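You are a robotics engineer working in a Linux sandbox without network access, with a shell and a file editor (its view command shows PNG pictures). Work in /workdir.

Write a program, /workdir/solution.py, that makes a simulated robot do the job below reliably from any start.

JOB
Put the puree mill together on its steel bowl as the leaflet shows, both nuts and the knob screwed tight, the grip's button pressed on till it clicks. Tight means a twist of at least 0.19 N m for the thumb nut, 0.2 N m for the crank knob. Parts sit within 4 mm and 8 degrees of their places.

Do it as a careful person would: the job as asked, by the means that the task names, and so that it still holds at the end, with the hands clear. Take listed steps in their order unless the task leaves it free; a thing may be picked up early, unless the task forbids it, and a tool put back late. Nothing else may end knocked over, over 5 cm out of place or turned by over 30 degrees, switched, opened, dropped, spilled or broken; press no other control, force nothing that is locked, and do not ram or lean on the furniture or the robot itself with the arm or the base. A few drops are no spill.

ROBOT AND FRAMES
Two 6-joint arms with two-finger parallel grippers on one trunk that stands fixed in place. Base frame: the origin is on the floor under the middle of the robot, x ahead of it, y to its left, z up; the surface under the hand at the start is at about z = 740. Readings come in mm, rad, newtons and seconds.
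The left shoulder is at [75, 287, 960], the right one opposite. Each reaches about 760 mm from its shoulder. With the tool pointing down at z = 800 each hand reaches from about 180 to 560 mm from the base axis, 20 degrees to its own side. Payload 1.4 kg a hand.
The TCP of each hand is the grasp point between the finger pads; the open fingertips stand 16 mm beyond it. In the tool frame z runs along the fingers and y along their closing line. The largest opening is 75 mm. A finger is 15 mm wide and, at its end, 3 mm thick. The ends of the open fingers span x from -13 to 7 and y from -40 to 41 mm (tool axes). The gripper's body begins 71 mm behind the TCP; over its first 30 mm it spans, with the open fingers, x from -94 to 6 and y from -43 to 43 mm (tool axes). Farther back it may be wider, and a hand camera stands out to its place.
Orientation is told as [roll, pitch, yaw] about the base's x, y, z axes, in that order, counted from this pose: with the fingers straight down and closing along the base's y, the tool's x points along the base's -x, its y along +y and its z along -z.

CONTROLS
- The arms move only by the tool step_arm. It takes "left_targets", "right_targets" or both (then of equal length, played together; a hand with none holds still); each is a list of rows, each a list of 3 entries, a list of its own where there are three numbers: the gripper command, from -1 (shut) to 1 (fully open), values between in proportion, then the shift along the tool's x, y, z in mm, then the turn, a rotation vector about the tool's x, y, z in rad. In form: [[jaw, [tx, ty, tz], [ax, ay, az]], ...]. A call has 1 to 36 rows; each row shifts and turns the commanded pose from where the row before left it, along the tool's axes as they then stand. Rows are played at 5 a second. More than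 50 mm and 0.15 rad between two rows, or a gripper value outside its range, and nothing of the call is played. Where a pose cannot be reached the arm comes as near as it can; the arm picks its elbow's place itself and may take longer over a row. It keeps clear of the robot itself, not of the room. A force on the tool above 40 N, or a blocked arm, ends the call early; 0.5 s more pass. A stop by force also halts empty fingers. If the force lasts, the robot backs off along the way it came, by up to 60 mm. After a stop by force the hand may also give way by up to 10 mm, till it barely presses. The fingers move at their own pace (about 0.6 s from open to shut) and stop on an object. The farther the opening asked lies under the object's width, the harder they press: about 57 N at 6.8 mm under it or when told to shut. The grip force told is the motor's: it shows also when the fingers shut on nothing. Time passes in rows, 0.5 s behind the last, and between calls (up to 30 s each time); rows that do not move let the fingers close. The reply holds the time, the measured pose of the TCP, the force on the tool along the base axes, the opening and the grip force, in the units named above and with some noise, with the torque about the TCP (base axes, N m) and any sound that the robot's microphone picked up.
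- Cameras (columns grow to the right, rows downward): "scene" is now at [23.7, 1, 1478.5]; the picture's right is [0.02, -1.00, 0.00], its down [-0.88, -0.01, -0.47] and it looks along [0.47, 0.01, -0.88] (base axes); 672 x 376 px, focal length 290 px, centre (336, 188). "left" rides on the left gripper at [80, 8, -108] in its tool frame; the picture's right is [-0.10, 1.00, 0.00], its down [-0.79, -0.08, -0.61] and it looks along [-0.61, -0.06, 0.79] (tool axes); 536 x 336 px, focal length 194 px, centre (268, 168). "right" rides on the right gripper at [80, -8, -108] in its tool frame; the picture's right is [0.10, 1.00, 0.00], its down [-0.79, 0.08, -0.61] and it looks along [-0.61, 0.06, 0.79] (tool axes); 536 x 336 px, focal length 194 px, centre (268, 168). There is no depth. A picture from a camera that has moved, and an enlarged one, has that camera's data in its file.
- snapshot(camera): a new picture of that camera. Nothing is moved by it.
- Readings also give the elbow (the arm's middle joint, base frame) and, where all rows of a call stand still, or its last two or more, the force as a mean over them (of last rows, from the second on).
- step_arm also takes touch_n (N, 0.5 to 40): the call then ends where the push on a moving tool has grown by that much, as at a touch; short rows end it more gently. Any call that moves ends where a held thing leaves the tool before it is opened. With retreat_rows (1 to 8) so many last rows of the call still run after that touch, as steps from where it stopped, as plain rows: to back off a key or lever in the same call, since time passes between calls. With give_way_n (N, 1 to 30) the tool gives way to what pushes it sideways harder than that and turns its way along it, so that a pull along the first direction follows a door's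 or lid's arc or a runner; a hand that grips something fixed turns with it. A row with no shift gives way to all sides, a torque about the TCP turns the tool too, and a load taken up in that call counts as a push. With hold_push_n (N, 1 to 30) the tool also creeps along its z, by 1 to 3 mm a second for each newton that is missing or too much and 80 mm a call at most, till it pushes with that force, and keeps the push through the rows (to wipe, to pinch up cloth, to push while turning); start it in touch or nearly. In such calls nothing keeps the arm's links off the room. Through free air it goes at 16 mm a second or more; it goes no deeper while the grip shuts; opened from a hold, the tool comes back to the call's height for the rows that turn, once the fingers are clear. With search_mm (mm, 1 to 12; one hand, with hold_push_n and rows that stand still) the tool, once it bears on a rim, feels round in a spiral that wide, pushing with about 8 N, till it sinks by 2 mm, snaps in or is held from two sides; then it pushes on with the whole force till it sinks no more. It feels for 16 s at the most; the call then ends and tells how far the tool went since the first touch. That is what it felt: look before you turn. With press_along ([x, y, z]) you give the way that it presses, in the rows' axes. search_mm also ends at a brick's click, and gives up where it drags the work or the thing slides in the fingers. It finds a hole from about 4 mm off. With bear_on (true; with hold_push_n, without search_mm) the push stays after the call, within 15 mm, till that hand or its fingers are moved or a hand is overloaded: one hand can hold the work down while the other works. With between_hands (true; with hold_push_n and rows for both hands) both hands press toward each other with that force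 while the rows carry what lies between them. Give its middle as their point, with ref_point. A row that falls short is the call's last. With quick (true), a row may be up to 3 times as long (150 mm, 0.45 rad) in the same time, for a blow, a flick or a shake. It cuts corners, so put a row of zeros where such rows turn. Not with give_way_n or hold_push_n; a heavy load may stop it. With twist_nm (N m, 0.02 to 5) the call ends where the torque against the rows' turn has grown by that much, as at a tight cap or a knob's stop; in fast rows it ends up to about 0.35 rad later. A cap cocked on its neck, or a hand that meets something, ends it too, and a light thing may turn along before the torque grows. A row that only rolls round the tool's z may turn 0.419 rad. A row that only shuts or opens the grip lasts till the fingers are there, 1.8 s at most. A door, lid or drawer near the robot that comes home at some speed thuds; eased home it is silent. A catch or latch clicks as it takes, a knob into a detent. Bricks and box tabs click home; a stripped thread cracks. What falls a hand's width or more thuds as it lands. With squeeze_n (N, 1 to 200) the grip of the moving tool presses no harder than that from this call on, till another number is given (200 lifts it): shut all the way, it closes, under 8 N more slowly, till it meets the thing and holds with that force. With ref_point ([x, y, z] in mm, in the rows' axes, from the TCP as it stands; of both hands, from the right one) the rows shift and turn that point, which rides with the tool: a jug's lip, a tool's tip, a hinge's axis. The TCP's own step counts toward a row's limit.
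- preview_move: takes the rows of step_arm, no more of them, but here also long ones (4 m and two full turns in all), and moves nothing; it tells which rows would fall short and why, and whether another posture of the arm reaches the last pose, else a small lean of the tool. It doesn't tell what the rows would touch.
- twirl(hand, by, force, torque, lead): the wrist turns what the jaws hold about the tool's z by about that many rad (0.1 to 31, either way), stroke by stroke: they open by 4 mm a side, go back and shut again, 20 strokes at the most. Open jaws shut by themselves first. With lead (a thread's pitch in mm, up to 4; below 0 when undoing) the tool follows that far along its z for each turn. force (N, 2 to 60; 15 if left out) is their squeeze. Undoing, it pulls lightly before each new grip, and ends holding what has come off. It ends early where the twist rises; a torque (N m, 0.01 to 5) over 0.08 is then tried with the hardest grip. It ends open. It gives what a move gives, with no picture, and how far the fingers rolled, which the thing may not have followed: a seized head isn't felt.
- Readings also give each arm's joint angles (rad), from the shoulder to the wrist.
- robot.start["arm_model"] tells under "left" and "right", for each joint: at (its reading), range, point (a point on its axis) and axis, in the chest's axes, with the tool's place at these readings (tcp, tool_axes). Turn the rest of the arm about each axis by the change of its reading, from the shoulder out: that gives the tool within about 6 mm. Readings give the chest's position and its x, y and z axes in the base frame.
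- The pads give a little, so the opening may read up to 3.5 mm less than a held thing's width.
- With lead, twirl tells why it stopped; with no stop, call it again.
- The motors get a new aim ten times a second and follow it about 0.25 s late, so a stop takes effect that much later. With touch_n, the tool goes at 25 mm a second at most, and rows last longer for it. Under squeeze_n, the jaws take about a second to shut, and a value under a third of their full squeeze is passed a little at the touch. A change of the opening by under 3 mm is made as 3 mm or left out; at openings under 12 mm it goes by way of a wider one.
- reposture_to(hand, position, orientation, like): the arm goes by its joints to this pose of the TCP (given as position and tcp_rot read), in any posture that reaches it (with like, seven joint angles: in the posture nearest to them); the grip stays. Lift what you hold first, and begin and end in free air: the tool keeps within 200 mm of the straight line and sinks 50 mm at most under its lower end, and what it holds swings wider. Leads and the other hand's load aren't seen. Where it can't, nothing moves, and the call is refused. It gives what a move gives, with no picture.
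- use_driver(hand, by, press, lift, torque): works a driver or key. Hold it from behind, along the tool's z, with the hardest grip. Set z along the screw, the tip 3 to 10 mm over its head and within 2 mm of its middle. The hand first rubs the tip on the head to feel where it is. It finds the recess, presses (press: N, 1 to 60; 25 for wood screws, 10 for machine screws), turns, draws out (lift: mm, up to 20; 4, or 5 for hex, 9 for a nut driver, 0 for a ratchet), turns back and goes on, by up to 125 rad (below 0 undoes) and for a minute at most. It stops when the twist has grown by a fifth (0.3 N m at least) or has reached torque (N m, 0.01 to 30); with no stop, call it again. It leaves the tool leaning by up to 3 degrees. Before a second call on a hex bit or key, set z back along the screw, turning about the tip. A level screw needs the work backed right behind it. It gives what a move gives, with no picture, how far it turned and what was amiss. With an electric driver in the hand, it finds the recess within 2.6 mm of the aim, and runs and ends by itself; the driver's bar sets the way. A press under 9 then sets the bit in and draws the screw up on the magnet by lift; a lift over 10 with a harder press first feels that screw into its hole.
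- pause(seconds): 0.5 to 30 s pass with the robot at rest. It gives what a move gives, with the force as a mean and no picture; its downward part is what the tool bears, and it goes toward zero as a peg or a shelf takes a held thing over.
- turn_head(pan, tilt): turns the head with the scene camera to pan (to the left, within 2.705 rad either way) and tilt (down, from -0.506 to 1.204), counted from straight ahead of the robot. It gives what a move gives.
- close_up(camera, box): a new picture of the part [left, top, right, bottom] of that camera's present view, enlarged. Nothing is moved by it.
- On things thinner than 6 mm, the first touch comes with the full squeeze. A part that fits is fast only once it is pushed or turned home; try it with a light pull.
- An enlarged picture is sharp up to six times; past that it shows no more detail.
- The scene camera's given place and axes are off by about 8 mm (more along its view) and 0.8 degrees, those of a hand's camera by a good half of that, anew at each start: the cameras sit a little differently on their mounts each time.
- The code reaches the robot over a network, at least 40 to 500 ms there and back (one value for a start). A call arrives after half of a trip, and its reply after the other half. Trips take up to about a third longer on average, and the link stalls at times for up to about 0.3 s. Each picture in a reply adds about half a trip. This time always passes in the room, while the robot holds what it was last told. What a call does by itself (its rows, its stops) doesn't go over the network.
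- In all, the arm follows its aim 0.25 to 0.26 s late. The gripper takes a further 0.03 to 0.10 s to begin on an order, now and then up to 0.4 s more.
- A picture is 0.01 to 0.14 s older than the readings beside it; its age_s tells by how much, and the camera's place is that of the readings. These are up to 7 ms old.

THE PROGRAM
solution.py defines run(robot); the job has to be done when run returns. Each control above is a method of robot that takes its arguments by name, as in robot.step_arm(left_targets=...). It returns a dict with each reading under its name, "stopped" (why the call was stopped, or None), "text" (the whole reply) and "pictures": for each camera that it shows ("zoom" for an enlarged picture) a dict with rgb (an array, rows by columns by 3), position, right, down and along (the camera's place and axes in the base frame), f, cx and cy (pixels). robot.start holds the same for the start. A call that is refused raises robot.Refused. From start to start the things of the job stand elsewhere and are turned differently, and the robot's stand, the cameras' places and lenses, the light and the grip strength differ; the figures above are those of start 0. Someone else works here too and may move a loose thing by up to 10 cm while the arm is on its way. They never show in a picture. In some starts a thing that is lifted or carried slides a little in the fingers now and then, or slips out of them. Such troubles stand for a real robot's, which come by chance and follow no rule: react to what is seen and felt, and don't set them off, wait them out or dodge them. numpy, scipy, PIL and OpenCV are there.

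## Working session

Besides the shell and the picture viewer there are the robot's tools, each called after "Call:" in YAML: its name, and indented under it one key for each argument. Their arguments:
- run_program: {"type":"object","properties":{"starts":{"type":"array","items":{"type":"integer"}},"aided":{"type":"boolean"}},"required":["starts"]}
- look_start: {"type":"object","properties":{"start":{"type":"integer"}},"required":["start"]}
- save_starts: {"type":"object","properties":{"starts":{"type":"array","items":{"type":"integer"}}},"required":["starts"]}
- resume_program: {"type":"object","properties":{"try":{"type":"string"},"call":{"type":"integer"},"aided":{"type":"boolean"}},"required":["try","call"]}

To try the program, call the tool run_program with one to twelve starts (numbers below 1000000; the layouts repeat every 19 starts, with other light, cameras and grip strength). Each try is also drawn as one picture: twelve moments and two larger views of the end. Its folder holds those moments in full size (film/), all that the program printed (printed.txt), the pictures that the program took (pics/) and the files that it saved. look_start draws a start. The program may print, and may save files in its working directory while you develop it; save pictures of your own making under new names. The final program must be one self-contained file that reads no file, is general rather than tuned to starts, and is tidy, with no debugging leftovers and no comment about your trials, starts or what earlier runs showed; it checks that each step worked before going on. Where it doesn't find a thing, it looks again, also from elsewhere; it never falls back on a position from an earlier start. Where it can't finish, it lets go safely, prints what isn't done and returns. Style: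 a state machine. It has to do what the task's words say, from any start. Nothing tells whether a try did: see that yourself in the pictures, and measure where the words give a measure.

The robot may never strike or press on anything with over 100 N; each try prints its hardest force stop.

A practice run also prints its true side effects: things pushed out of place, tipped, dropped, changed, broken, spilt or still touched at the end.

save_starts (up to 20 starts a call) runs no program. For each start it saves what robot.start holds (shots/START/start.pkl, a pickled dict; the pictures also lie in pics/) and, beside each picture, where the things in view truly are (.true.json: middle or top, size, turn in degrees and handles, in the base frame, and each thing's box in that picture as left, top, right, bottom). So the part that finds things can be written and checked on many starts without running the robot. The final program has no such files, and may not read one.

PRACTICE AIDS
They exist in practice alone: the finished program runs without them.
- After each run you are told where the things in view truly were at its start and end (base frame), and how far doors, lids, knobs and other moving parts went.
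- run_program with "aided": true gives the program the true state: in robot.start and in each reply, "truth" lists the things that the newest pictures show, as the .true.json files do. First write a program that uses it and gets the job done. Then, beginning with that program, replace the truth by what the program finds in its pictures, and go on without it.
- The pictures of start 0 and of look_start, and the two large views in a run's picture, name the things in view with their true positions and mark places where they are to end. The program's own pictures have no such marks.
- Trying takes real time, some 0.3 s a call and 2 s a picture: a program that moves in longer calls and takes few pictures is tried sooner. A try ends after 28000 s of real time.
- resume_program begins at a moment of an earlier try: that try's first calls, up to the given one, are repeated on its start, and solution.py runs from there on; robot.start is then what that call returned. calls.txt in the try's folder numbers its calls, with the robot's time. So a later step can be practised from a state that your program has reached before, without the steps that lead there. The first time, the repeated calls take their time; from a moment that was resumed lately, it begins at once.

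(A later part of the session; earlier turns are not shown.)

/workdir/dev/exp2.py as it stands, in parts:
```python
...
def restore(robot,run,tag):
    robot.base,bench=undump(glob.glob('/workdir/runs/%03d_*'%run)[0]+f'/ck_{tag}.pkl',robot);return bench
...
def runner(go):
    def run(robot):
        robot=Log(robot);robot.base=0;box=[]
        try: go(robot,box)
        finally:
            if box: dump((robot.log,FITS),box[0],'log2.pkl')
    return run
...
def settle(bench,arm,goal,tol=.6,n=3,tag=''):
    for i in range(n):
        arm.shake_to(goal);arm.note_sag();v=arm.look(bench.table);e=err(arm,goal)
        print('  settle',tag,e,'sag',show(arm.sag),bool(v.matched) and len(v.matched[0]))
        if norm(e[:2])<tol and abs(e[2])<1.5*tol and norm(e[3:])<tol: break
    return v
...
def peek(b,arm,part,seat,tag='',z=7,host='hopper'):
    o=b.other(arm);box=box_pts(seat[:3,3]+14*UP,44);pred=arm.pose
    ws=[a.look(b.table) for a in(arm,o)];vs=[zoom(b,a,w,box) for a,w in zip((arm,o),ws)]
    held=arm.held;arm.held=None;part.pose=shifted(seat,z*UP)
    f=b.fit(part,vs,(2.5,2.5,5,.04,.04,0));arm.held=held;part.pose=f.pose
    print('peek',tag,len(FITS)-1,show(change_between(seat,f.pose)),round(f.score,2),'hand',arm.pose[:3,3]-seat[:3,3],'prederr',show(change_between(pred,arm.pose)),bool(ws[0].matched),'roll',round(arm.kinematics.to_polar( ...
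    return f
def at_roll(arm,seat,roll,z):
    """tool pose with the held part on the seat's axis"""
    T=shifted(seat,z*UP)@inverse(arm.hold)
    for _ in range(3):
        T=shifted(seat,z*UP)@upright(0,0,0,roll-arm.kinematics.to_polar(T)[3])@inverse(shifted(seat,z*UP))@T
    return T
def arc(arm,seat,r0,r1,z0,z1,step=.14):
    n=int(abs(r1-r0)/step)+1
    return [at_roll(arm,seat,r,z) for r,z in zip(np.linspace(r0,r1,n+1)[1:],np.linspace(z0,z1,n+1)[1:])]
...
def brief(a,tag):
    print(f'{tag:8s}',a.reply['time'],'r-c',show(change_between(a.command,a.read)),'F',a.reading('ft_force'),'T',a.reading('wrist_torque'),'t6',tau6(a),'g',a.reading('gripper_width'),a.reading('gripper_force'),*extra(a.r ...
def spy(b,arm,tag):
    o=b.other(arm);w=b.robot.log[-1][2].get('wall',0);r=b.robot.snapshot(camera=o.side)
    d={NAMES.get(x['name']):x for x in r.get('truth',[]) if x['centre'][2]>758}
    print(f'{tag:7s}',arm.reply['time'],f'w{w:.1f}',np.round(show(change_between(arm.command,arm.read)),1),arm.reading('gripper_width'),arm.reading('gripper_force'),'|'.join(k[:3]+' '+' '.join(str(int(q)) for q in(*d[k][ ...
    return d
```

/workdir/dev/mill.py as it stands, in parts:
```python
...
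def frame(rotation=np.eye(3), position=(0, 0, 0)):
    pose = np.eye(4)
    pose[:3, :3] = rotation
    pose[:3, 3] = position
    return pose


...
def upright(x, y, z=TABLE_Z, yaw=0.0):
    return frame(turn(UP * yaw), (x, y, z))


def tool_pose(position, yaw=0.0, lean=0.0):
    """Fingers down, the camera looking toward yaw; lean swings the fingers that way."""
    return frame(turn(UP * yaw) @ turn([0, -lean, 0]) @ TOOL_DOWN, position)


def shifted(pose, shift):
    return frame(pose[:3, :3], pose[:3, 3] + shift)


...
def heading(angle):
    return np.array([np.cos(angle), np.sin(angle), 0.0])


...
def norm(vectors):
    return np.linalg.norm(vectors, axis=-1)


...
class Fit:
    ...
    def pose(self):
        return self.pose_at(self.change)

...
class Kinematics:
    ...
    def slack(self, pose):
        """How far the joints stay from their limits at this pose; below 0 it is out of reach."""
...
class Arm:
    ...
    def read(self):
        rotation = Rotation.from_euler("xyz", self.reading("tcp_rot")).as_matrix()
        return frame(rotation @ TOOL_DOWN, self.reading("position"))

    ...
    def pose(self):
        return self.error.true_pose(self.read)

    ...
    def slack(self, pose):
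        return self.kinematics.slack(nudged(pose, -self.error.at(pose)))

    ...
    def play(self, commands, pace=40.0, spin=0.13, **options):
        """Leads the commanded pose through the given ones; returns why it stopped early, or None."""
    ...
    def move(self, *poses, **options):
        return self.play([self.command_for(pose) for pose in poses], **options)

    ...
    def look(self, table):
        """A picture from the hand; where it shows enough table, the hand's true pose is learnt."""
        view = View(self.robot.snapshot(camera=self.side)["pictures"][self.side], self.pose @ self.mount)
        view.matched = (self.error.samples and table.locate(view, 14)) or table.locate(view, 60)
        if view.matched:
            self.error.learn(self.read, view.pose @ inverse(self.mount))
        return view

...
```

```bash
cd /workdir; cat runs/017_start0/printed.txt | grep -v checkpoint | sed 's/  */ /g' | cut -c1-200
```

```text
down 571.6 w5.9 [-5.2 -2.4 -3.4 -0. 0.3 -0. ] 24.6 57.1 bow 355 7 777 -111 0|hop 354 7 842 84 0|dis 355 8 821 106 0|pad 354 8 854 53 0|bar 354 8 869 83 0|fir 364 92 885 -167 0
open 572.8 w2.1 [-5.7 -1.3 -4.2 -0.1 0.4 0.1] 41.7 0.1 bow 355 7 777 -111 0|hop 354 7 842 84 0|dis 355 8 820 106 0|pad 354 8 854 53 0|bar 354 8 869 83 0|fir 364 93 885 -167 0
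peek 0 0 [-0.47 -0.07 5.7 -0.36 0.2 0. ] 0.81 hand [-1.11 -1.01 24.11] prederr [ 0.03 0.03 -1.4 0.2 0.08 0.14] True roll 1.8 [([354.0, 7.0, 842.0], 84.0, 0), ([364.0, 93.0, 885.0], -167.0, 0)]
shut 577.8 w3.4 [-6.7 -1.8 -3.7 0.3 0.1 -0.2] 25.2 15.0 bow 355 7 777 -111 0|hop 354 7 842 84 0|dis 355 8 820 106 0|pad 354 8 854 53 0|bar 354 8 869 84 0|fir 363 93 885 -167 0
fwd0 579.3 w7.4 [-5.9 -1.1 -3. 0.1 0. 0.4] 25.2 15.8 bow 355 7 777 -111 0|hop 355 8 842 84 0|dis 356 8 820 107 0|pad 356 8 854 54 0|bar 356 8 869 84 0|fir 364 93 884 154 0
fwd0 580.7 w7.9 [-4.9 0.5 -2.8 0.1 0. 0.7] 24.9 15.2 bow 355 7 777 -111 0|hop 355 8 842 84 0|dis 356 8 820 107 0|pad 356 8 854 54 0|bar 356 8 869 84 0|fir 364 93 884 113 0
fwd0 582.3 w9.1 [-3.8 -0.1 -2.8 0.2 0. 0.7] 24.9 15.2 bow 355 7 777 -111 0|hop 355 8 842 83 0|dis 356 8 820 106 0|pad 357 8 854 53 0|bar 356 8 869 83 0|fir 365 93 884 72 0
fwd0 583.6 w7.4 [-3.5 0.2 -3.9 0.5 -0. 0.4] 24.9 15.6 bow 355 7 777 -111 0|hop 355 8 842 83 0|dis 356 8 820 106 0|pad 356 8 854 53 0|bar 356 8 869 83 0|fir 365 93 884 31 0
fwd0 585.0 w8.3 [-3.5 0.2 -4.9 0.6 -0.1 0.7] 24.9 15.5 bow 355 7 777 -111 0|hop 355 8 842 83 0|dis 356 8 820 106 0|pad 356 8 854 53 0|bar 356 8 869 83 0|fir 365 93 884 -9 0
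open 586.2 w2.5 [-4. 0.1 -4.3 0.4 -0.1 0.3] 42.0 0.0 bow 355 7 777 -111 0|hop 355 8 842 83 0|dis 356 8 820 106 0|pad 356 8 854 53 0|bar 356 8 869 83 0|fir 365 93 884 -9 0
peek 1 1 [ 1.14 0.47 5.11 -0.32 0.23 0. ] 0.8 hand [-1.12 -2.8 26.77] prederr [-0.58 -0.59 0.27 0.02 -0.02 -0.36] True roll 1.8 [([355.0, 8.0, 842.0], 83.0, 0), ([365.0, 93.0, 884.0], -9.0, 0)]
shut 592.1 w6.0 [-5.4 -3. -3.1 0.5 0.1 -0.2] 24.9 11.7 bow 355 7 777 -111 0|hop 355 8 842 84 0|dis 356 8 820 107 0|pad 356 8 854 54 0|bar 356 8 869 84 0|fir 364 93 884 -8 0
fwd1 593.5 w7.6 [-8.6 -1.7 -0.8 -0.2 0.6 0.7] 24.9 12.0 bow 355 7 777 -111 0|hop 355 8 842 84 0|dis 356 8 820 106 0|pad 356 8 854 54 0|bar 356 8 869 84 0|fir 364 93 884 -48 0
fwd1 594.9 w8.4 [-8.7 0. -0.6 0.3 0.6 0.7] 24.9 11.7 bow 355 7 777 -111 0|hop 355 8 842 83 0|dis 356 8 820 106 0|pad 356 8 854 53 0|bar 356 8 869 83 0|fir 365 93 884 -89 0
fwd1 596.4 w9.7 [-5.5 1.1 -1. 0.6 0.3 0.8] 24.9 11.9 bow 355 7 777 -111 0|hop 355 7 842 83 0|dis 356 8 820 105 0|pad 357 8 854 53 0|bar 356 8 869 83 0|fir 366 93 884 -130 0
fwd1 597.7 w7.3 [-2.8 1.1 -1.9 0.5 -0.3 0.7] 24.9 12.0 bow 355 7 777 -111 0|hop 355 7 842 82 0|dis 356 7 820 105 0|pad 357 7 854 52 0|bar 356 8 869 83 0|fir 367 92 884 -171 0
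fwd1 599.1 w7.7 [-1.9 0.5 -2.8 0.6 -0.4 0.7] 24.9 11.7 bow 355 7 777 -111 0|hop 355 7 842 83 0|dis 356 8 820 105 0|pad 356 8 854 53 0|bar 356 8 869 83 0|fir 366 93 883 148 0
open 600.3 w2.7 [-3. -0.1 -3.1 0.4 -0.1 0.7] 42.0 0.0 bow 355 7 777 -111 0|hop 355 7 842 83 0|dis 356 8 820 105 0|pad 356 8 854 53 0|bar 356 8 869 83 0|fir 366 93 883 148 0
peek 2 2 [ 1.3 -0.27 4.33 -0.18 0.16 0. ] 0.77 hand [-1.04 -0.96 25.07] prederr [ 0.11 0.01 -0.01 -0.04 0.01 0.09] True roll 1.8 [([355.0, 7.0, 842.0], 83.0, 0), ([366.0, 93.0, 883.0], 148.0, 0)]
shut 605.5 w4.4 [-5.8 -1.3 -3.4 0.3 0.1 -0.1] 24.9 15.3 bow 355 7 777 -111 0|hop 355 8 842 84 0|dis 356 8 820 106 0|pad 356 8 854 53 0|bar 355 8 869 84 0|fir 364 93 883 148 0
fwd2 607.0 w7.9 [-7. -1.5 -1.4 -0.1 0.2 0.4] 24.9 15.8 bow 355 7 777 -111 0|hop 355 8 842 83 0|dis 356 8 820 106 0|pad 356 8 854 53 0|bar 356 8 869 83 0|fir 365 93 883 107 0
fwd2 608.4 w8.2 [-7. 0.2 -1.2 -0.1 0.1 0.8] 24.9 15.5 bow 355 7 777 -111 0|hop 355 8 842 83 0|dis 356 8 820 106 0|pad 356 8 854 53 0|bar 356 8 869 83 0|fir 366 93 883 66 0
fwd2 609.8 w9.4 [-4.4 1. -1.1 -0. 0.2 0.9] 24.9 15.1 bow 355 7 777 -111 0|hop 355 8 842 82 0|dis 356 8 820 105 0|pad 356 8 854 52 0|bar 356 8 869 83 0|fir 366 93 883 25 0
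fwd2 611.1 w7.8 [-4.1 -1.9 -2.2 -0.1 0.1 0.3] 24.9 16.3 bow 347 7 777 -117 0|hop 347 8 842 77 0|dis 345 8 823 87 3|pad 342 9 859 25 6|bar 340 10 874 71 5|fir 367 91 883 -21 0
fwd2 612.7 w5.1 [-3.4 -0.8 -3.1 0.1 0.2 0.7] 24.9 15.5 bow 347 7 777 -117 0|hop 347 8 842 77 0|dis 345 9 823 87 3|pad 342 9 859 26 6|bar 340 10 874 71 5|fir 367 92 883 -62 0
open 613.9 w1.4 [-4.1 -1.5 -3.3 0.2 0.2 0.3] 41.7 0.1 bow 347 7 777 -117 0|hop 347 8 842 77 0|dis 345 9 823 87 3|pad 342 9 859 27 6|bar 340 10 874 71 5|fir 367 92 883 -62 0
peek 3 3 [ 0.97 -1.03 3.84 -0.26 -0.08 0. ] 0.77 hand [-0.53 -0.29 25.21] prederr [ 0.92 0.61 0.16 -0.18 -0.09 0.3 ] True roll 1.8 [([347.0, 8.0, 842.0], 77.0, 0), ([367.0, 92.0, 883.0], -62.0, 0)]
shut 618.9 w2.6 [-5.9 -1.1 -2.9 0.5 0. -0.1] 24.6 15.0 bow 347 7 777 -116 0|hop 347 8 842 77 0|dis 345 9 823 88 3|pad 342 10 859 27 6|bar 340 10 874 72 5|fir 366 92 883 -62 0
fwd3 620.3 w5.5 [-5.6 -0.1 -0.4 -0. 0.1 0.6] 24.6 14.7 bow 347 7 777 -116 0|hop 347 8 842 77 0|dis 345 9 823 87 3|pad 342 10 858 27 6|bar 340 10 874 72 5|fir 366 92 883 -103 0
fwd3 621.7 w5.4 [-5.4 -0.6 -0.5 -0.1 0. 0.8] 24.6 15.0 bow 347 7 777 -116 0|hop 347 8 842 77 0|dis 345 9 823 87 3|pad 342 10 858 27 6|bar 340 10 874 71 5|fir 366 92 883 -144 0
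fwd3 623.1 w6.4 [-5.1 -0.4 -1. 0. 0.3 1. ] 24.6 14.9 bow 348 6 777 -116 0|hop 348 7 842 78 0|dis 346 8 823 90 3|pad 343 9 858 30 6|bar 341 10 874 72 5|fir 366 91 882 174 0
fwd3 625.0 w7.7 [-6.2 -0. -1.8 0.6 0.6 0.4] 24.6 11.9 bow 346 10 777 -118 0|hop 347 9 842 77 0|dis 345 10 823 91 3|pad 341 11 857 32 6|bar 340 11 873 72 2|fir 366 93 883 130 0
fwd3 626.3 w5.7 [-4.8 -0.1 -3. 0.5 0.4 0.5] 24.6 11.5 bow 346 10 777 -118 0|hop 347 10 842 76 0|dis 345 10 823 90 3|pad 342 11 857 31 6|bar 340 12 872 71 2|fir 368 93 882 89 0
open 627.5 w2.6 [-5. 0.2 -2.7 0.3 0.2 0.3] 41.7 0.0 bow 346 10 777 -118 0|hop 347 10 842 76 0|dis 345 10 823 90 3|pad 342 11 857 31 6|bar 340 12 872 71 2|fir 368 93 882 89 0
peek 4 4 [ 1.52 1.26 3.14 -0.52 -0.22 0. ] 0.63 hand [-0.66 -1.61 24.21] prederr [-1.28 -0.18 0.12 0.04 0.12 -0.33] True roll 1.8 [([347.0, 10.0, 842.0], 76.0, 0), ([368.0, 93.0, 882.0], 89.0, 0)]
shut 632.6 w2.7 [-6.3 -2.2 -3.3 0.3 0.1 -0.2] 24.9 16.7 bow 346 10 777 -118 0|hop 347 10 842 77 0|dis 345 11 823 91 3|pad 342 11 857 31 6|bar 340 12 872 71 2|fir 367 94 882 88 0
fwd4 634.0 w8.0 [-8.1 -1.1 -0.8 0. 0.4 0.5] 24.9 16.5 bow 346 10 777 -118 0|hop 347 11 842 75 0|dis 345 12 823 89 3|pad 341 13 857 30 6|bar 340 13 872 69 3|fir 369 94 882 48 0
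fwd4 635.4 w9.4 [-7. 0.7 -0.6 0.1 0.8 0.6] 24.9 15.8 bow 346 10 777 -118 0|hop 347 11 842 74 0|dis 345 12 823 89 3|pad 341 13 857 29 6|bar 340 13 872 69 3|fir 370 94 882 6 0
fwd4 636.7 w7.7 [-4.3 1.9 -0.9 0.6 0.5 0.8] 24.9 16.3 bow 346 10 777 -118 0|hop 347 11 842 74 0|dis 345 12 823 88 3|pad 342 13 857 29 6|bar 340 13 872 68 3|fir 371 93 882 -35 0
fwd4 638.6 w7.1 [-2.9 1.9 -1.7 0.9 -0. 0.5] 24.9 12.0 bow 346 10 777 -118 0|hop 347 11 842 74 0|dis 345 12 823 88 3|pad 342 13 857 29 6|bar 340 13 872 68 3|fir 371 93 882 -77 0
fwd4 640.1 w6.5 [-2.4 1.3 -2.8 0.7 -0.3 0.6] 24.9 11.6 bow 346 10 777 -118 0|hop 346 11 842 74 0|dis 344 12 823 88 3|pad 341 13 857 29 6|bar 339 13 872 69 3|fir 370 94 882 -119 0
open 641.3 w2.2 [-2.7 0.6 -2.5 0.7 -0.3 0.4] 42.0 0.0 bow 346 10 777 -118 0|hop 346 11 842 74 0|dis 344 12 823 88 3|pad 341 13 857 29 6|bar 339 13 872 69 3|fir 370 94 882 -119 0
peek 5 5 [ 1.25 0.52 2.73 -0.29 0.16 0. ] 0.74 hand [ 0.73 -1.6 23.63] prederr [ 0.31 -0.45 -0.18 0.13 -0.1 0.01] True roll 1.8 [([346.0, 11.0, 842.0], 74.0, 0), ([370.0, 94.0, 882.0], -119.0, 0)]
shut 646.5 w3.0 [-5. -1.7 -2.8 0.3 0.2 -0.1] 24.9 16.1 bow 346 10 777 -118 0|hop 346 11 842 74 0|dis 344 12 823 88 3|pad 341 13 857 29 6|bar 339 13 872 68 3|fir 370 94 882 -119 0
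fwd5 647.9 w5.7 [-7. -1.5 -1.1 0.1 0.1 0.7] 24.9 15.8 bow 346 10 777 -118 0|hop 347 11 842 74 0|dis 345 12 823 88 3|pad 341 13 857 29 6|bar 340 14 872 68 3|fir 370 94 882 -159 0
fwd5 649.3 w7.4 [-6.6 -0.5 -0.9 0.3 0.4 0.5] 24.9 15.9 bow 346 10 777 -118 0|hop 347 11 842 74 0|dis 345 12 823 88 3|pad 341 13 857 28 6|bar 340 14 872 68 3|fir 371 94 881 159 0
fwd5 650.7 w6.7 [-4.3 -0.4 -1.1 0.2 0.4 0.6] 24.9 15.2 bow 349 10 777 -118 0|hop 349 10 842 75 0|dis 347 11 823 96 3|pad 344 12 857 37 6|bar 342 13 872 70 3|fir 371 94 881 114 0
fwd5 652.0 w4.7 [-4.1 0.5 -1.8 0.5 0.4 0.8] 24.9 15.7 bow 350 11 777 -119 0|hop 351 11 842 77 0|dis 349 12 824 96 3|pad 345 13 857 37 6|bar 343 13 872 71 4|fir 370 95 881 71 0
fwd5 653.4 w6.8 [-3.7 0.8 -2.9 0.6 0.1 0.7] 24.9 14.7 bow 350 11 777 -119 0|hop 351 11 842 77 0|dis 349 12 823 96 3|pad 345 13 857 37 6|bar 343 14 872 71 4|fir 370 95 881 30 0
open 654.6 w3.1 [-5.3 0.2 -3.1 0.6 0.2 0.2] 41.7 0.1 bow 350 11 777 -119 0|hop 351 11 842 77 0|dis 349 12 823 96 3|pad 345 13 857 37 6|bar 343 14 872 71 4|fir 370 95 881 30 0
peek 6 6 [ 0.59 1.39 2.17 -0.32 0.14 0. ] 0.75 hand [ 0.29 -0.79 23.45] prederr [ 0.89 1.25 -0.09 -0.12 -0.04 0.25] True roll 1.8 [([351.0, 11.0, 842.0], 77.0, 0), ([370.0, 95.0, 881.0], 30.0, 0)]
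shut 659.8 w3.2 [-5.3 -1.7 -2.5 0.3 0.1 0.1] 24.9 16.4 bow 350 11 777 -119 0|hop 351 11 842 76 0|dis 349 12 823 96 3|pad 345 13 857 36 6|bar 344 14 872 71 4|fir 371 95 881 29 0
fwd6 661.1 w7.2 [-5.7 -0.4 0.2 -0.1 0.1 0.7] 24.9 16.3 bow 350 11 777 -119 0|hop 350 12 842 77 0|dis 349 12 823 96 3|pad 345 13 857 36 6|bar 343 14 872 71 4|fir 370 95 881 -12 0
fwd6 662.5 w6.6 [-7.1 -0.3 0.4 -0. 0.3 0.6] 24.9 15.5 bow 350 11 777 -119 0|hop 350 12 842 77 0|dis 349 12 823 96 3|pad 345 13 857 36 6|bar 343 14 872 71 4|fir 370 95 881 -53 0
fwd6 663.9 w6.4 [-5.5 0.7 0.1 0.2 0.2 0.8] 24.9 16.2 bow 350 11 777 -119 0|hop 350 12 842 76 0|dis 349 12 823 96 3|pad 345 13 857 36 6|bar 343 14 872 71 4|fir 371 95 881 -95 0
fwd6 665.2 w5.1 [-4. 0.8 -1.2 0.7 0.3 0.6] 24.9 15.4 bow 350 11 777 -119 0|hop 351 11 842 76 0|dis 349 12 823 96 3|pad 345 13 857 36 6|bar 343 14 872 70 4|fir 371 95 881 -137 0
fwd6 666.6 w5.6 [-2.7 0.1 -2. 0.5 -0.1 0.8] 24.9 14.8 bow 350 11 777 -119 0|hop 351 11 842 76 0|dis 349 12 823 95 3|pad 345 13 857 36 6|bar 343 14 872 70 4|fir 372 95 881 -178 0
open 667.8 w1.5 [-3.9 0.6 -2.3 0.3 -0. 0.8] 41.7 0.0 bow 350 11 777 -119 0|hop 351 11 842 76 0|dis 349 12 823 95 3|pad 345 13 857 36 6|bar 343 14 872 70 4|fir 371 95 881 -178 0
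peek 7 7 [ 1.32 -0.14 1.62 -0.3 0.09 0. ] 0.77 hand [-0.13 -2.72 22.79] prederr [-0.13 -0.75 0.25 -0. 0.12 -0.06] True roll 1.8 [([351.0, 11.0, 842.0], 76.0, 0), ([371.0, 95.0, 881.0], -178.0, 0)]
shut 672.8 w2.5 [-4.6 -1.8 -2.5 0.2 0.2 -0.1] 24.9 15.8 bow 350 11 777 -119 0|hop 350 12 842 76 0|dis 349 12 823 96 3|pad 345 13 857 36 6|bar 343 14 872 70 4|fir 371 95 881 -178 0
fwd7 674.1 w4.9 [-7.3 -2.1 -0.4 -0.2 0.5 0.3] 24.9 16.0 bow 350 11 777 -119 0|hop 350 12 842 75 0|dis 348 13 823 95 3|pad 345 13 857 35 6|bar 343 14 872 70 3|fir 372 95 880 141 0
fwd7 675.5 w5.2 [-6.9 0.2 -0.2 0.1 0.7 0.7] 24.9 16.0 bow 350 11 777 -119 0|hop 350 12 842 75 0|dis 348 13 823 95 3|pad 345 13 857 35 6|bar 343 14 872 70 3|fir 372 95 880 100 0
fwd7 676.9 w4.8 [-5.6 0.7 -0.2 0.6 0.4 0.6] 24.9 15.4 bow 350 11 777 -119 0|hop 350 12 842 75 0|dis 348 13 823 95 3|pad 345 13 857 35 6|bar 343 14 872 69 3|fir 372 95 880 58 0
fwd7 678.2 w4.3 [-3.7 1. -1.3 0.7 0.4 0.8] 24.9 15.8 bow 350 11 777 -119 0|hop 350 12 842 75 0|dis 348 13 823 94 3|pad 345 13 857 34 6|bar 343 14 872 69 2|fir 373 95 880 17 0
fwd7 679.8 w5.7 [-4.2 -2.6 -3.8 -0.2 0.3 0.4] 25.2 16.4 bow 357 5 777 -118 0|hop 357 6 842 81 0|dis 355 7 823 101 3|pad 352 7 857 41 6|bar 350 8 872 75 2|fir 370 91 880 -31 0
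open 681.0 w2.5 [-2.5 -3.8 -3.5 -0.3 -0.4 0.3] 41.7 0.0 bow 354 -1 777 -117 0|hop 354 -2 842 83 0|dis 352 -2 824 105 3|pad 349 -1 857 46 6|bar 347 -1 872 77 2|fir 365 83 880 -29 0
peek 8 8 [ 0.76 -5.97 -1.2 0.8 -0.4 -0. ] 0.48 hand [-0.01 -1.23 22.15] prederr [-0.46 0.07 -0.05 -0.06 0. -0.13] True roll 1.79 [([355.0, -1.0, 842.0], 81.0, 0), ([369.0, 84.0, 880.0], -29.0, 0)]
```

```bash
cd /workdir; cat > solution.py <<'E'
import sys; sys.path.insert(0,'/workdir/dev')
from exp2 import *
def go(robot,box):
    b=restore(robot,14,'pulled');box.append(b);L,R=b.arms;p=b.parts
    A=L;O=R;part=p['first nut'];W=1.8;z=5.5
    seat=p['hopper'].pose@upright(86,0,72)
    A.move(at_roll(A,seat,-W,6),pace=4);d=spy(b,A,'down')
    A.opening=42;A.play([A.command]);A.hold[0,3]=0;A.held=None
    A.move(*arc(A,seat,-W,W,z,z,.4),spin=.44,quick=True)
    f=peek(b,A,part,seat,0,z);seat=shifted(seat,(f.pose[:3,3]-seat[:3,3])*(1,1,0))
    A.opening=23.5;A.play([A.command]);d=spy(b,A,'shut')
    S=dict(seat=seat,n=np.array(d['first nut']['centre']) if d else 0,roll=W)
    def after(tag):
        d=spy(b,A,tag)
        if d:
            if d['hopper']['tilt']>5: raise SystemError
            dn=(np.array(d['first nut']['centre'])-S['n'])*(1,1,0)
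            if norm(dn)>3.5: S['seat']=shifted(S['seat'],dn);S['n']=S['n']+dn
    def goto(r):
        A.move(*arc(A,S['seat'],S['roll'],r,4.5,4.5,.3),spin=.44,quick=True);S['roll']=r;after('goto')
    def rock(r1,n,tag):
        for i in range(n):
            A.move(*arc(A,S['seat'],S['roll'],r1,4.5,4.5,.2),*arc(A,S['seat'],r1,S['roll'],4.5,4.5,.2),spin=.44,quick=True);after(tag)
    def wig(n,tag,amp=4):
        for i in range(n):
            T=at_roll(A,S['seat'],S['roll'],4.5)
            A.move(*[shifted(T,amp*heading(.8*k)) for k in range(16)],T);after(tag)
    try:
        rock(.36,5,'rockA');wig(5,'wigA');goto(-.9);wig(4,'wigB');goto(-.36);rock(-1.8,5,'rockB')
    except SystemError: pass
run=runner(go)
E
cd dev; python3 mock.py 2>&1 | tail -2
```

```text
rockB   81.8 w0.0 [-0. -0.  0. -0.  0.  0.] 23.5 0.1  
rockB   85.7 w0.0 [-0. -0.  0. -0.  0.  0.] 23.5 0.1  
```

Call:
resume_program:
  try: "014_start0"
  call: 303
  aided: true

```text
start 0: the program ran to its end; ended at 660 s after 52 calls; force stops 0; side effects: mill nut0 is still touched; picture: runs/018_start0/film.png
truly, at the start (base frame, mm): mill bowl middle [409.0, 15.0, 777.0], turned -110.0 degrees; mill hopper middle [498.0, 348.0, 782.0], turned -159.0 degrees; sieve disc middle [540.0, -158.0, 757.0], turned 81.0 degrees; mill paddle middle [549.0, -321.0, 788.0], turned -41.0 degrees; mill spring middle [216.0, -21.0, 747.0], turned 135.0 degrees; thrust collar middle [404.0, -171.0, 743.0], turned 120.0 degrees; cross bar middle [261.0, 206.0, 757.0], turned -125.0 degrees; mill crank middle [310.0, -121.0, 767.0], turned -83.0 degrees; wooden grip middle [220.0, -223.0, 757.0], turned -119.0 degrees; thumb nut middle [387.0, 147.0, 747.0], turned -9.0 degrees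; thumb nut middle [514.0, 171.0, 747.0], turned -157.0 degrees; crank knob middle [233.0, -377.0, 747.0], turned 168.0 degrees; grip button middle [325.0, -198.0, 747.0], turned -38.0 degrees; bar rest middle [261.0, 206.0, 747.0], turned -125.0 degrees
truly, at the end (base frame, mm): mill bowl middle [362.0, -18.0, 777.0], turned -106.0 degrees; mill hopper middle [361.0, -18.0, 843.0], turned 92.0 degrees; sieve disc middle [361.0, -19.0, 821.0], turned 151.0 degrees; mill paddle middle [362.0, -19.0, 855.0], turned 94.0 degrees; mill spring middle [362.0, -18.0, 852.0], turned -108.0 degrees; thrust collar middle [361.0, -20.0, 863.0], turned 151.0 degrees; cross bar middle [361.0, -19.0, 870.0], turned 91.0 degrees; mill crank middle [310.0, -121.0, 767.0], turned -83.0 degrees; wooden grip middle [220.0, -223.0, 757.0], turned -119.0 degrees; thumb nut middle [359.0, 67.0, 886.0], turned 76.0 degrees; thumb nut middle [514.0, 171.0, 747.0], turned -157.0 degrees; crank knob middle [233.0, -377.0, 747.0], turned 168.0 degrees; bar rest middle [261.0, 206.0, 747.0], turned -125.0 degrees; leaflet middle [749.0, 81.0, 873.0], turned -92.0 degrees
hop 358 0 842 86 0|dis 359 0 821 116 0|pad 359 1 854 61 0|bar 359 0 869 86 0|fir 364 86 885 -157 0
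wigA    614.6 w13.2 [-5.2 -1.5 -4.8  0.7  0.4 -0. ] 24.6 13.0 bow 358 -1 777 -110 0|hop 359 0 842 86 0|dis 359 0 820 116 0|pad 360 0 854 61 0|bar 359 0 869 86 0|fir 365 86 885 -157 0
wigA    618.8 w13.0 [-5.3 -2.  -4.6  0.5  0.2 -0. ] 24.6 13.8 bow 358 -1 777 -110 0|hop 358 0 842 86 0|dis 359 0 820 115 0|pad 359 0 854 60 0|bar 359 1 869 85 0|fir 365 86 885 -157 0
goto    621.6 w10.7 [-5.1 -3.4 -4.6 -0.4 -0.2  0.4] 24.6 13.7 bow 358 -1 777 -110 0|hop 358 0 842 86 0|dis 359 0 820 115 0|pad 359 0 854 60 0|bar 359 1 869 85 0|fir 365 86 884 49 0
wigB    625.8 w15.0 [-5.1 -3.  -4.6 -0.2 -0.1  0.2] 24.6 13.4 bow 358 -1 777 -110 0|hop 358 0 842 86 0|dis 358 0 820 115 0|pad 359 0 854 60 0|bar 358 1 869 85 0|fir 364 86 884 49 0
wigB    630.0 w14.2 [-4.9 -3.4 -4.4 -0.  -0.   0.1] 24.6 13.3 bow 358 -1 777 -110 0|hop 358 0 842 86 0|dis 359 0 820 115 0|pad 359 0 854 60 0|bar 359 1 869 85 0|fir 364 86 884 49 0
wigB    634.2 w13.7 [-5.1 -3.8 -4.2 -0.3 -0.2 -0. ] 24.6 13.5 bow 358 -1 777 -110 0|hop 358 0 842 86 0|dis 359 0 820 115 0|pad 359 0 854 60 0|bar 359 1 869 85 0|fir 364 86 884 49 0
wigB    638.4 w14.9 [-5.5 -4.  -4.4 -0.2 -0.2 -0. ] 24.6 13.4 bow 358 -1 777 -110 0|hop 358 0 842 86 0|dis 358 0 820 115 0|pad 359 0 854 61 0|bar 358 1 869 86 0|fir 364 86 884 49 0
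goto    639.6 w5.5 [-7.1 -7.  -5.2 -0.5 -0.  -0.6] 24.9 14.4 bow 358 -7 777 -107 0|hop 358 -6 842 87 0|dis 358 -6 821 123 0|pad 358 -5 854 63 0|bar 359 -6 869 87 0|fir 362 80 884 78 0
rockB   643.5 w15.4 [-7.2 -1.8 -4.   0.5  0.1 -0.4] 24.6 13.3 bow 358 -7 777 -107 0|hop 358 -7 842 89 0|dis 357 -6 821 124 0|pad 358 -6 854 65 0|bar 358 -7 869 89 0|fir 360 79 885 78 0
rockB   647.6 w14.2 [-6.8 -2.3 -4.8  0.2 -0.2 -0.4] 24.6 13.5 bow 360 -9 777 -107 0|hop 360 -8 842 90 0|dis 360 -8 821 134 0|pad 360 -8 854 76 0|bar 360 -8 869 90 0|fir 360 78 885 78 0
rockB   651.6 w15.5 [ -5.3 -10.6  -5.6  -1.7  -0.7  -0.5] 24.6 13.7 bow 359 -19 777 -106 0|hop 359 -18 842 88 0|dis 358 -18 821 139 0|pad 358 -18 854 83 0|bar 358 -18 869 88 0|fir 362 68 884 77 0
rockB   655.6 w14.3 [-7.5 -1.1 -5.8  0.2  0.1 -0.4] 24.9 14.7 bow 362 -18 777 -106 0|hop 361 -18 842 92 0|dis 361 -19 821 151 0|pad 362 -19 854 94 0|bar 361 -19 869 91 0|fir 359 68 885 77 0
rockB   659.6 w15.2 [-8.  -0.8 -4.6  0.5  0.3 -0.6] 24.6 13.7 bow 362 -18 777 -106 0|hop 361 -18 843 92 1|dis 361 -19 821 151 1|pad 362 -19 855 94 1|bar 361 -19 870 91 1|fir 359 67 886 76 1
```

```bash
cd /workdir; cat runs/018_start0/printed.txt | grep -v checkpoint | sed 's/  */ /g' | cut -c1-200 | head -14
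```

```text
down 571.6 w5.0 [-5.4 -2.4 -3.4 0. 0.3 0. ] 24.6 57.2 bow 355 7 777 -111 0|hop 354 7 842 84 0|dis 355 8 821 106 0|pad 354 8 854 53 0|bar 354 8 869 83 0|fir 364 92 885 -167 0
peek 0 0 [-0.32 0.03 5.63 -0.29 0.23 0. ] 0.81 hand [-1.27 -0.92 24.45] prederr [-0.43 -0.31 -1.35 0.1 0.12 -0.09] True roll 1.8 [([354.0, 7.0, 842.0], 84.0, 0), ([364.0, 93.0, 885.0], -167.0, 0)]
shut 577.8 w2.0 [-5.7 -0.7 -3.3 0.4 0.2 0.1] 25.2 16.0 bow 355 7 777 -111 0|hop 354 8 842 84 0|dis 355 8 820 106 0|pad 354 8 854 53 0|bar 354 8 869 84 0|fir 363 93 885 -167 0
rockA 581.8 w14.7 [-3.6 -1.1 -3.6 0.5 0.1 -0.2] 24.9 15.4 bow 355 7 777 -111 0|hop 355 8 842 83 0|dis 356 8 820 105 0|pad 355 8 854 53 0|bar 355 8 869 83 0|fir 365 93 885 -166 0
rockA 585.8 w16.8 [-4.6 -4. -5. -0. -0. -0.6] 24.6 13.7 bow 359 1 777 -110 0|hop 359 2 842 87 0|dis 358 2 821 116 0|pad 357 3 854 59 0|bar 358 2 869 87 0|fir 364 88 885 -157 0
rockA 589.8 w15.0 [-6.3 -0.5 -4.7 0.7 0.5 -0.5] 24.6 13.6 bow 359 1 777 -110 0|hop 359 1 842 87 0|dis 357 2 821 116 0|pad 357 2 854 59 0|bar 358 2 869 87 0|fir 363 87 885 -157 0
rockA 593.8 w16.7 [-6.9 0.5 -5.1 0.7 0.7 -0.4] 24.6 13.7 bow 359 1 777 -110 0|hop 358 2 842 87 0|dis 357 2 820 116 0|pad 357 2 854 59 0|bar 357 2 869 87 0|fir 362 88 885 -158 0
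rockA 597.8 w14.5 [-5.9 -0.6 -5.5 0.7 0.5 -0.5] 24.6 13.7 bow 358 -1 777 -110 0|hop 358 0 842 87 0|dis 359 1 820 116 0|pad 359 1 854 62 0|bar 359 1 879 87 6|fir 363 86 885 -158 0
wigA 602.0 w12.2 [-4.8 -1.6 -5. 0.5 0.4 -0. ] 24.6 14.3 bow 358 -1 777 -110 0|hop 359 0 842 86 0|dis 360 0 821 116 0|pad 360 1 854 61 0|bar 360 0 879 87 5|fir 364 85 885 -157 0
wigA 606.2 w12.8 [-5.5 -0.8 -5.3 0.5 0.4 -0. ] 24.6 13.2 bow 358 -1 777 -110 0|hop 358 0 842 86 0|dis 359 0 821 116 0|pad 359 1 854 61 0|bar 359 1 869 86 0|fir 364 86 885 -157 0
wigA 610.4 w13.4 [-5.2 -1. -4.9 0.5 0.4 0.1] 24.6 13.6 bow 358 -1 777 -110 0|hop 358 0 842 86 0|dis 359 0 821 116 0|pad 359 1 854 61 0|bar 359 0 869 86 0|fir 364 86 885 -157 0
wigA 614.6 w13.2 [-5.2 -1.5 -4.8 0.7 0.4 -0. ] 24.6 13.0 bow 358 -1 777 -110 0|hop 359 0 842 86 0|dis 359 0 820 116 0|pad 360 0 854 61 0|bar 359 0 869 86 0|fir 365 86 885 -157 0
wigA 618.8 w13.0 [-5.3 -2. -4.6 0.5 0.2 -0. ] 24.6 13.8 bow 358 -1 777 -110 0|hop 358 0 842 86 0|dis 359 0 820 115 0|pad 359 0 854 60 0|bar 359 1 869 85 0|fir 365 86 885 -157 0
goto 621.6 w10.7 [-5.1 -3.4 -4.6 -0.4 -0.2 0.4] 24.6 13.7 bow 358 -1 777 -110 0|hop 358 0 842 86 0|dis 359 0 820 115 0|pad 359 0 854 60 0|bar 359 1 869 85 0|fir 365 86 884 49 0
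```

```bash
cd /workdir; python3 - <<'E'
s=open('solution.py').read()
s=s.replace("A.opening=23.5;A.play([A.command]);d=spy(b,A,'shut')","A.opening=0;A.play([A.command],squeeze_n=4);d=spy(b,A,'shut')")
s=s.replace("rock(.36,5,'rockA');wig(5,'wigA');goto(-.9);wig(4,'wigB');goto(-.36);rock(-1.8,5,'rockB')","rock(.36,5,'rockA');goto(-.36);rock(-1.8,7,'rockB')")
open('solution.py','w').write(s)
E
cd dev; python3 mock.py 2>&1 | tail -1
```

```text
rockB   55.1 w0.0 [ 0.  0.  0. -0. -0. -0.] 0.0 0.1  
```

Call:
resume_program:
  try: "014_start0"
  call: 303
  aided: true

```text
start 0: the program ran to its end; ended at 584 s after 14 calls; force stops 0; side effects: none; picture: runs/019_start0/film.png
truly, at the start (base frame, mm): mill bowl middle [409.0, 15.0, 777.0], turned -110.0 degrees; mill hopper middle [498.0, 348.0, 782.0], turned -159.0 degrees; sieve disc middle [540.0, -158.0, 757.0], turned 81.0 degrees; mill paddle middle [549.0, -321.0, 788.0], turned -41.0 degrees; mill spring middle [216.0, -21.0, 747.0], turned 135.0 degrees; thrust collar middle [404.0, -171.0, 743.0], turned 120.0 degrees; cross bar middle [261.0, 206.0, 757.0], turned -125.0 degrees; mill crank middle [310.0, -121.0, 767.0], turned -83.0 degrees; wooden grip middle [220.0, -223.0, 757.0], turned -119.0 degrees; thumb nut middle [387.0, 147.0, 747.0], turned -9.0 degrees; thumb nut middle [514.0, 171.0, 747.0], turned -157.0 degrees; crank knob middle [233.0, -377.0, 747.0], turned 168.0 degrees; grip button middle [325.0, -198.0, 747.0], turned -38.0 degrees; bar rest middle [261.0, 206.0, 747.0], turned -125.0 degrees
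truly, at the end (base frame, mm): mill bowl middle [375.0, -29.0, 777.0], turned -107.0 degrees; mill hopper middle [375.0, -29.0, 849.0], turned 100.0 degrees; sieve disc middle [371.0, -31.0, 828.0], turned 115.0 degrees; mill paddle middle [379.0, -26.0, 860.0], turned 91.0 degrees; mill spring middle [379.0, -26.0, 857.0], turned -91.0 degrees; thrust collar middle [382.0, -25.0, 868.0], turned -168.0 degrees; cross bar middle [382.0, -24.0, 874.0], turned 100.0 degrees; mill crank middle [310.0, -121.0, 767.0], turned -83.0 degrees; wooden grip middle [220.0, -223.0, 757.0], turned -119.0 degrees; thumb nut middle [370.0, 62.0, 880.0], turned -144.0 degrees; thumb nut middle [514.0, 171.0, 747.0], turned -157.0 degrees; crank knob middle [233.0, -377.0, 747.0], turned 168.0 degrees; bar rest middle [261.0, 206.0, 747.0], turned -125.0 degrees; leaflet middle [749.0, 81.0, 873.0], turned -92.0 degrees
down    571.7 w4.2 [-5.5 -2.5 -3.7  0.1  0.3  0. ] 24.6 57.2 bow 355 7 777 -111 0|hop 354 7 842 84 0|dis 354 8 821 106 0|pad 354 8 854 53 0|bar 354 8 869 83 0|fir 364 93 885 -167 0
peek 0 0 [-0.41 -0.02  5.66 -0.32  0.17  0.  ] 0.81 hand [-1.41 -0.86 24.14] prederr [ 0.02  0.17 -1.06  0.11 -0.01  0.07] True roll 1.8 [([354.0, 7.0, 842.0], 84.0, 0), ([364.0, 93.0, 885.0], -167.0, 0)]
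shut    578.9 w2.7 [-6.9 -0.9 -3.6  0.5  0.3 -0.1] 25.2 5.2 bow 355 7 777 -111 0|hop 354 8 842 84 0|dis 354 8 820 106 0|pad 354 8 854 53 0|bar 354 8 869 84 0|fir 363 93 885 -167 0
rockA   582.9 w13.4 [-5.4 -0.7 -3.4  0.5  0.1 -0.5] 25.5 5.8 bow 355 7 777 -111 0|hop 354 8 842 84 0|dis 355 8 820 106 0|pad 354 8 854 53 0|bar 355 8 869 84 0|fir 363 93 885 -166 0
rockA   584.0 w4.0 [0. 0. 0. 0. 0. 0.] 16.2 0.0 bow 375 -29 777 -107 0|hop 375 -29 849 100 17|dis 371 -31 828 115 17|pad 379 -26 860 91 16|bar 382 -24 874 100 17|fir 370 62 880 -144 17 stopped in row 3 (left hand): the held thing left the tool; the commanded pose is now the measured one
```

```bash
cd /workdir; cat runs/019_start0/printed.txt | grep -v checkpoint | sed 's/  */ /g' | cut -c1-200 | head -5
```

```text
down 571.7 w4.2 [-5.5 -2.5 -3.7 0.1 0.3 0. ] 24.6 57.2 bow 355 7 777 -111 0|hop 354 7 842 84 0|dis 354 8 821 106 0|pad 354 8 854 53 0|bar 354 8 869 83 0|fir 364 93 885 -167 0
peek 0 0 [-0.41 -0.02 5.66 -0.32 0.17 0. ] 0.81 hand [-1.41 -0.86 24.14] prederr [ 0.02 0.17 -1.06 0.11 -0.01 0.07] True roll 1.8 [([354.0, 7.0, 842.0], 84.0, 0), ([364.0, 93.0, 885.0], -167.0, 0)]
shut 578.9 w2.7 [-6.9 -0.9 -3.6 0.5 0.3 -0.1] 25.2 5.2 bow 355 7 777 -111 0|hop 354 8 842 84 0|dis 354 8 820 106 0|pad 354 8 854 53 0|bar 354 8 869 84 0|fir 363 93 885 -167 0
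rockA 582.9 w13.4 [-5.4 -0.7 -3.4 0.5 0.1 -0.5] 25.5 5.8 bow 355 7 777 -111 0|hop 354 8 842 84 0|dis 355 8 820 106 0|pad 354 8 854 53 0|bar 355 8 869 84 0|fir 363 93 885 -166 0
rockA 584.0 w4.0 [0. 0. 0. 0. 0. 0.] 16.2 0.0 bow 375 -29 777 -107 0|hop 375 -29 849 100 17|dis 371 -31 828 115 17|pad 379 -26 860 91 16|bar 382 -24 874 100 17|fir 370 62 880 -144 17 stopped in row 3 
```

```bash
cd /workdir; python3 - <<'E'
s=open('solution.py').read()
s=s.replace("A.opening=0;A.play([A.command],squeeze_n=4);d=spy(b,A,'shut')","""H=shifted(p['hopper'].pose,(-.7,0,0));G=H@tool_pose((-88,0,59),0,42*DEG)@frame(position=(0,0,-14))
    print('slack',O.slack(G));O.opening=50;O.move(shifted(G,30*UP));O.look(b.table);settle(b,O,G,1,2);O.opening=0;O.play([O.command]*2);brief(O,'holder')
    A.opening=23.5;A.play([A.command]);d=spy(b,A,'shut')""")
s=s.replace("rock(.36,5,'rockA');goto(-.36);rock(-1.8,7,'rockB')","rock(.36,6,'rockA');goto(-.36);rock(-1.8,9,'rockB')")
open('solution.py','w').write(s)
E
cd dev; python3 mock.py 2>&1 | head -7
```

```text
down    1.5 w0.0 [ 0.  0.  0. -0.  0.  0.] 0.0 0.1  
peek 0 0 [0.  0.  5.5 0.  0.  0. ] 0.7 hand [ 5.19  0.49 28.7 ] prederr [0. 0. 0. 0. 0. 0.] True roll 1.79 []
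slack 0.9147924229157196
  settle  [2.13 1.16 0.64 0.27 0.19 0.01] sag [ 0.  0. -0.  0. -0. -0.] 1
  settle  [ 0.  0. -0. -0. -0. -0.] sag [ 0.  0. -0.  0. -0.  0.] 1
holder   16.7 r-c [ 0.  0. -0.  0. -0.  0.] F [-0.4  0.6 -0.1] T [0.01 0.02 0.03] t6 0.009 g 0.0 0.0 
shut    17.6 w0.0 [ 0.  0.  0.  0. -0. -0.] 23.5 0.1  
```

Call:
resume_program:
  try: "014_start0"
  call: 303
  aided: true

```text
start 0: the program ran to its end; ended at 653 s after 49 calls; force stops 0; side effects: mill hopper is still touched; mill nut0 is still touched; picture: runs/020_start0/film.png
truly, at the start (base frame, mm): mill bowl middle [409.0, 15.0, 777.0], turned -110.0 degrees; mill hopper middle [498.0, 348.0, 782.0], turned -159.0 degrees; sieve disc middle [540.0, -158.0, 757.0], turned 81.0 degrees; mill paddle middle [549.0, -321.0, 788.0], turned -41.0 degrees; mill spring middle [216.0, -21.0, 747.0], turned 135.0 degrees; thrust collar middle [404.0, -171.0, 743.0], turned 120.0 degrees; cross bar middle [261.0, 206.0, 757.0], turned -125.0 degrees; mill crank middle [310.0, -121.0, 767.0], turned -83.0 degrees; wooden grip middle [220.0, -223.0, 757.0], turned -119.0 degrees; thumb nut middle [387.0, 147.0, 747.0], turned -9.0 degrees; thumb nut middle [514.0, 171.0, 747.0], turned -157.0 degrees; crank knob middle [233.0, -377.0, 747.0], turned 168.0 degrees; grip button middle [325.0, -198.0, 747.0], turned -38.0 degrees; bar rest middle [261.0, 206.0, 747.0], turned -125.0 degrees
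truly, at the end (base frame, mm): mill bowl middle [355.0, 7.0, 777.0], turned -111.0 degrees; mill hopper middle [354.0, 7.0, 842.0], turned 84.0 degrees; sieve disc middle [354.0, 8.0, 820.0], turned 106.0 degrees; mill paddle middle [354.0, 8.0, 854.0], turned 53.0 degrees; cross bar middle [354.0, 8.0, 869.0], turned 83.0 degrees; mill crank middle [310.0, -121.0, 767.0], turned -83.0 degrees; wooden grip middle [220.0, -223.0, 757.0], turned -119.0 degrees; thumb nut middle [363.0, 92.0, 884.0], turned 79.0 degrees; thumb nut middle [514.0, 171.0, 747.0], turned -157.0 degrees; crank knob middle [233.0, -377.0, 747.0], turned 168.0 degrees; grip button middle [325.0, -198.0, 747.0], turned -38.0 degrees; bar rest middle [261.0, 206.0, 747.0], turned -125.0 degrees; leaflet middle [749.0, 81.0, 873.0], turned -92.0 degrees
2.9 -3.3  0.3  0.  -0.7] 24.9 15.7 bow 355 7 777 -111 0|hop 354 7 842 83 0|dis 354 8 821 106 0|pad 354 8 854 53 0|bar 354 8 869 83 0|fir 364 93 885 -165 0
rockA   606.6 w12.6 [-5.4 -1.6 -3.7  0.4  0.  -0.6] 24.9 15.4 bow 355 7 777 -111 0|hop 354 7 842 83 0|dis 354 8 821 106 0|pad 354 8 854 53 0|bar 354 8 869 83 0|fir 364 93 885 -164 0
rockA   610.6 w12.0 [-5.4 -1.6 -4.   0.7  0.2 -0.3] 24.9 14.9 bow 355 7 777 -111 0|hop 354 7 842 83 0|dis 354 8 821 106 0|pad 354 8 854 53 0|bar 354 8 869 83 0|fir 364 93 885 -162 0
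rockA   614.6 w13.0 [-6.1 -1.7 -4.1  0.5  0.1 -0.5] 24.6 13.7 bow 355 7 777 -111 0|hop 354 7 842 83 0|dis 354 8 820 106 0|pad 354 8 854 53 0|bar 354 8 869 83 0|fir 364 93 885 -159 0
goto    617.0 w8.3 [-5.3 -0.9 -2.9  0.5 -0.2  0.6] 24.6 13.9 bow 355 7 777 -111 0|hop 354 7 842 83 0|dis 354 8 820 106 0|pad 354 8 854 53 0|bar 354 8 869 83 0|fir 364 93 884 79 0
rockB   621.0 w13.5 [-5.3 -0.2 -3.3  0.4 -0.6 -0.5] 24.6 14.0 bow 355 7 777 -111 0|hop 354 7 842 83 0|dis 354 8 821 106 0|pad 354 8 854 53 0|bar 354 8 869 83 0|fir 363 93 884 78 0
rockB   625.0 w13.1 [-4.9 -0.4 -3.1  0.4 -0.4 -0.6] 24.6 14.0 bow 355 7 777 -111 0|hop 354 7 842 83 0|dis 354 8 821 106 0|pad 354 8 854 53 0|bar 354 8 869 83 0|fir 363 93 884 78 0
rockB   628.9 w13.0 [-4.9 -0.3 -2.9  0.2 -0.5 -0.6] 24.6 13.6 bow 355 7 777 -111 0|hop 354 7 842 83 0|dis 354 8 821 106 0|pad 354 8 854 53 0|bar 354 8 869 83 0|fir 363 93 884 78 0
rockB   632.9 w13.1 [-5.6 -1.1 -2.6  0.4 -0.8 -0.6] 24.6 13.9 bow 355 7 777 -111 0|hop 354 7 842 84 0|dis 354 8 821 106 0|pad 354 8 854 53 0|bar 354 8 869 83 0|fir 363 93 884 78 0
rockB   636.9 w13.6 [-6.  -1.2 -2.6  0.7 -0.4 -0.8] 24.6 13.6 bow 355 7 777 -111 0|hop 354 7 842 84 0|dis 354 8 821 106 0|pad 354 8 854 53 0|bar 354 8 869 83 0|fir 363 93 884 78 0
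rockB   640.9 w14.1 [-5.1 -0.8 -2.7  0.3 -0.5 -0.6] 24.6 14.1 bow 355 7 777 -111 0|hop 354 7 842 84 0|dis 354 8 821 106 0|pad 354 8 854 53 0|bar 354 8 869 83 0|fir 363 92 884 79 0
rockB   644.9 w14.1 [-5.5 -1.7 -2.5  0.6 -0.5 -0.8] 24.6 13.9 bow 355 7 777 -111 0|hop 354 7 842 84 0|dis 354 8 820 106 0|pad 354 8 854 53 0|bar 354 8 869 83 0|fir 363 92 884 79 0
rockB   648.9 w13.1 [-5.5 -0.8 -2.5  0.7 -0.5 -0.5] 24.6 14.0 bow 355 7 777 -111 0|hop 354 7 842 84 0|dis 354 8 820 106 0|pad 354 8 854 53 0|bar 354 8 869 83 0|fir 363 92 884 79 0
rockB   652.9 w14.5 [-4.6 -0.7 -2.7  0.6 -0.7 -0.4] 24.6 13.6 bow 355 7 777 -111 0|hop 354 7 842 84 0|dis 354 8 820 106 0|pad 354 8 854 53 0|bar 354 8 869 83 0|fir 363 92 884 79 0
```

```bash
cd /workdir; cat runs/020_start0/printed.txt | grep -v checkpoint | sed 's/  */ /g' | cut -c1-200 | head -11
```

```text
down 571.6 w4.6 [-5.4 -2.4 -3.4 0. 0.3 0. ] 24.6 57.2 bow 355 7 777 -111 0|hop 354 7 842 84 0|dis 355 8 821 106 0|pad 354 8 854 53 0|bar 354 8 869 83 0|fir 364 92 885 -167 0
peek 0 0 [-0.42 -0.1 5.69 -0.34 0.17 0. ] 0.81 hand [-1.7 -1.53 24.1 ] prederr [-0.77 -0.7 -1.41 0.11 0.03 -0.14] True roll 1.8 [([354.0, 7.0, 842.0], 84.0, 0), ([364.0, 93.0, 885.0], -167.0, 0)]
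slack 0.914514508604662
 settle [ 4.08 2.22 1.38 0.55 -0.43 0.07] sag [ 1.5 1.34 0.37 0.22 -0.59 0.08] 242
 settle [-2.68 -1.51 -1.81 -0.15 0.27 0.1 ] sag [-0.66 -0.24 -1.28 0.05 -0.29 0.27] 255
holder 589.6 r-c [-0.26 -0.34 -0.68 0.11 -0.29 0.15] F [-0.2 0.2 -0.3] T [ 0.06 -0.15 0.04] t6 -0.114 g 29.4 57.0
shut 590.6 w3.4 [-5.7 -1.5 -3.7 0.3 0.1 -0.1] 25.2 16.1 bow 355 7 777 -111 0|hop 354 7 842 83 0|dis 354 8 821 106 0|pad 354 8 854 53 0|bar 354 8 869 83 0|fir 364 93 885 -167 0
rockA 594.6 w12.8 [-6.3 -3.1 -3.6 0.4 0.4 -0.7] 25.2 16.1 bow 355 7 777 -111 0|hop 354 7 842 83 0|dis 354 8 821 106 0|pad 354 8 854 53 0|bar 354 8 869 83 0|fir 364 93 885 -167 0
rockA 598.6 w12.1 [-5.6 -1.6 -4.1 0.3 0.3 -0.4] 25.2 15.9 bow 355 7 777 -111 0|hop 354 7 842 83 0|dis 354 8 821 106 0|pad 354 8 854 53 0|bar 354 8 869 83 0|fir 364 93 885 -166 0
rockA 602.6 w11.8 [-6.1 -2.9 -3.3 0.3 0. -0.7] 24.9 15.7 bow 355 7 777 -111 0|hop 354 7 842 83 0|dis 354 8 821 106 0|pad 354 8 854 53 0|bar 354 8 869 83 0|fir 364 93 885 -165 0
rockA 606.6 w12.6 [-5.4 -1.6 -3.7 0.4 0. -0.6] 24.9 15.4 bow 355 7 777 -111 0|hop 354 7 842 83 0|dis 354 8 821 106 0|pad 354 8 854 53 0|bar 354 8 869 83 0|fir 364 93 885 -164 0
```

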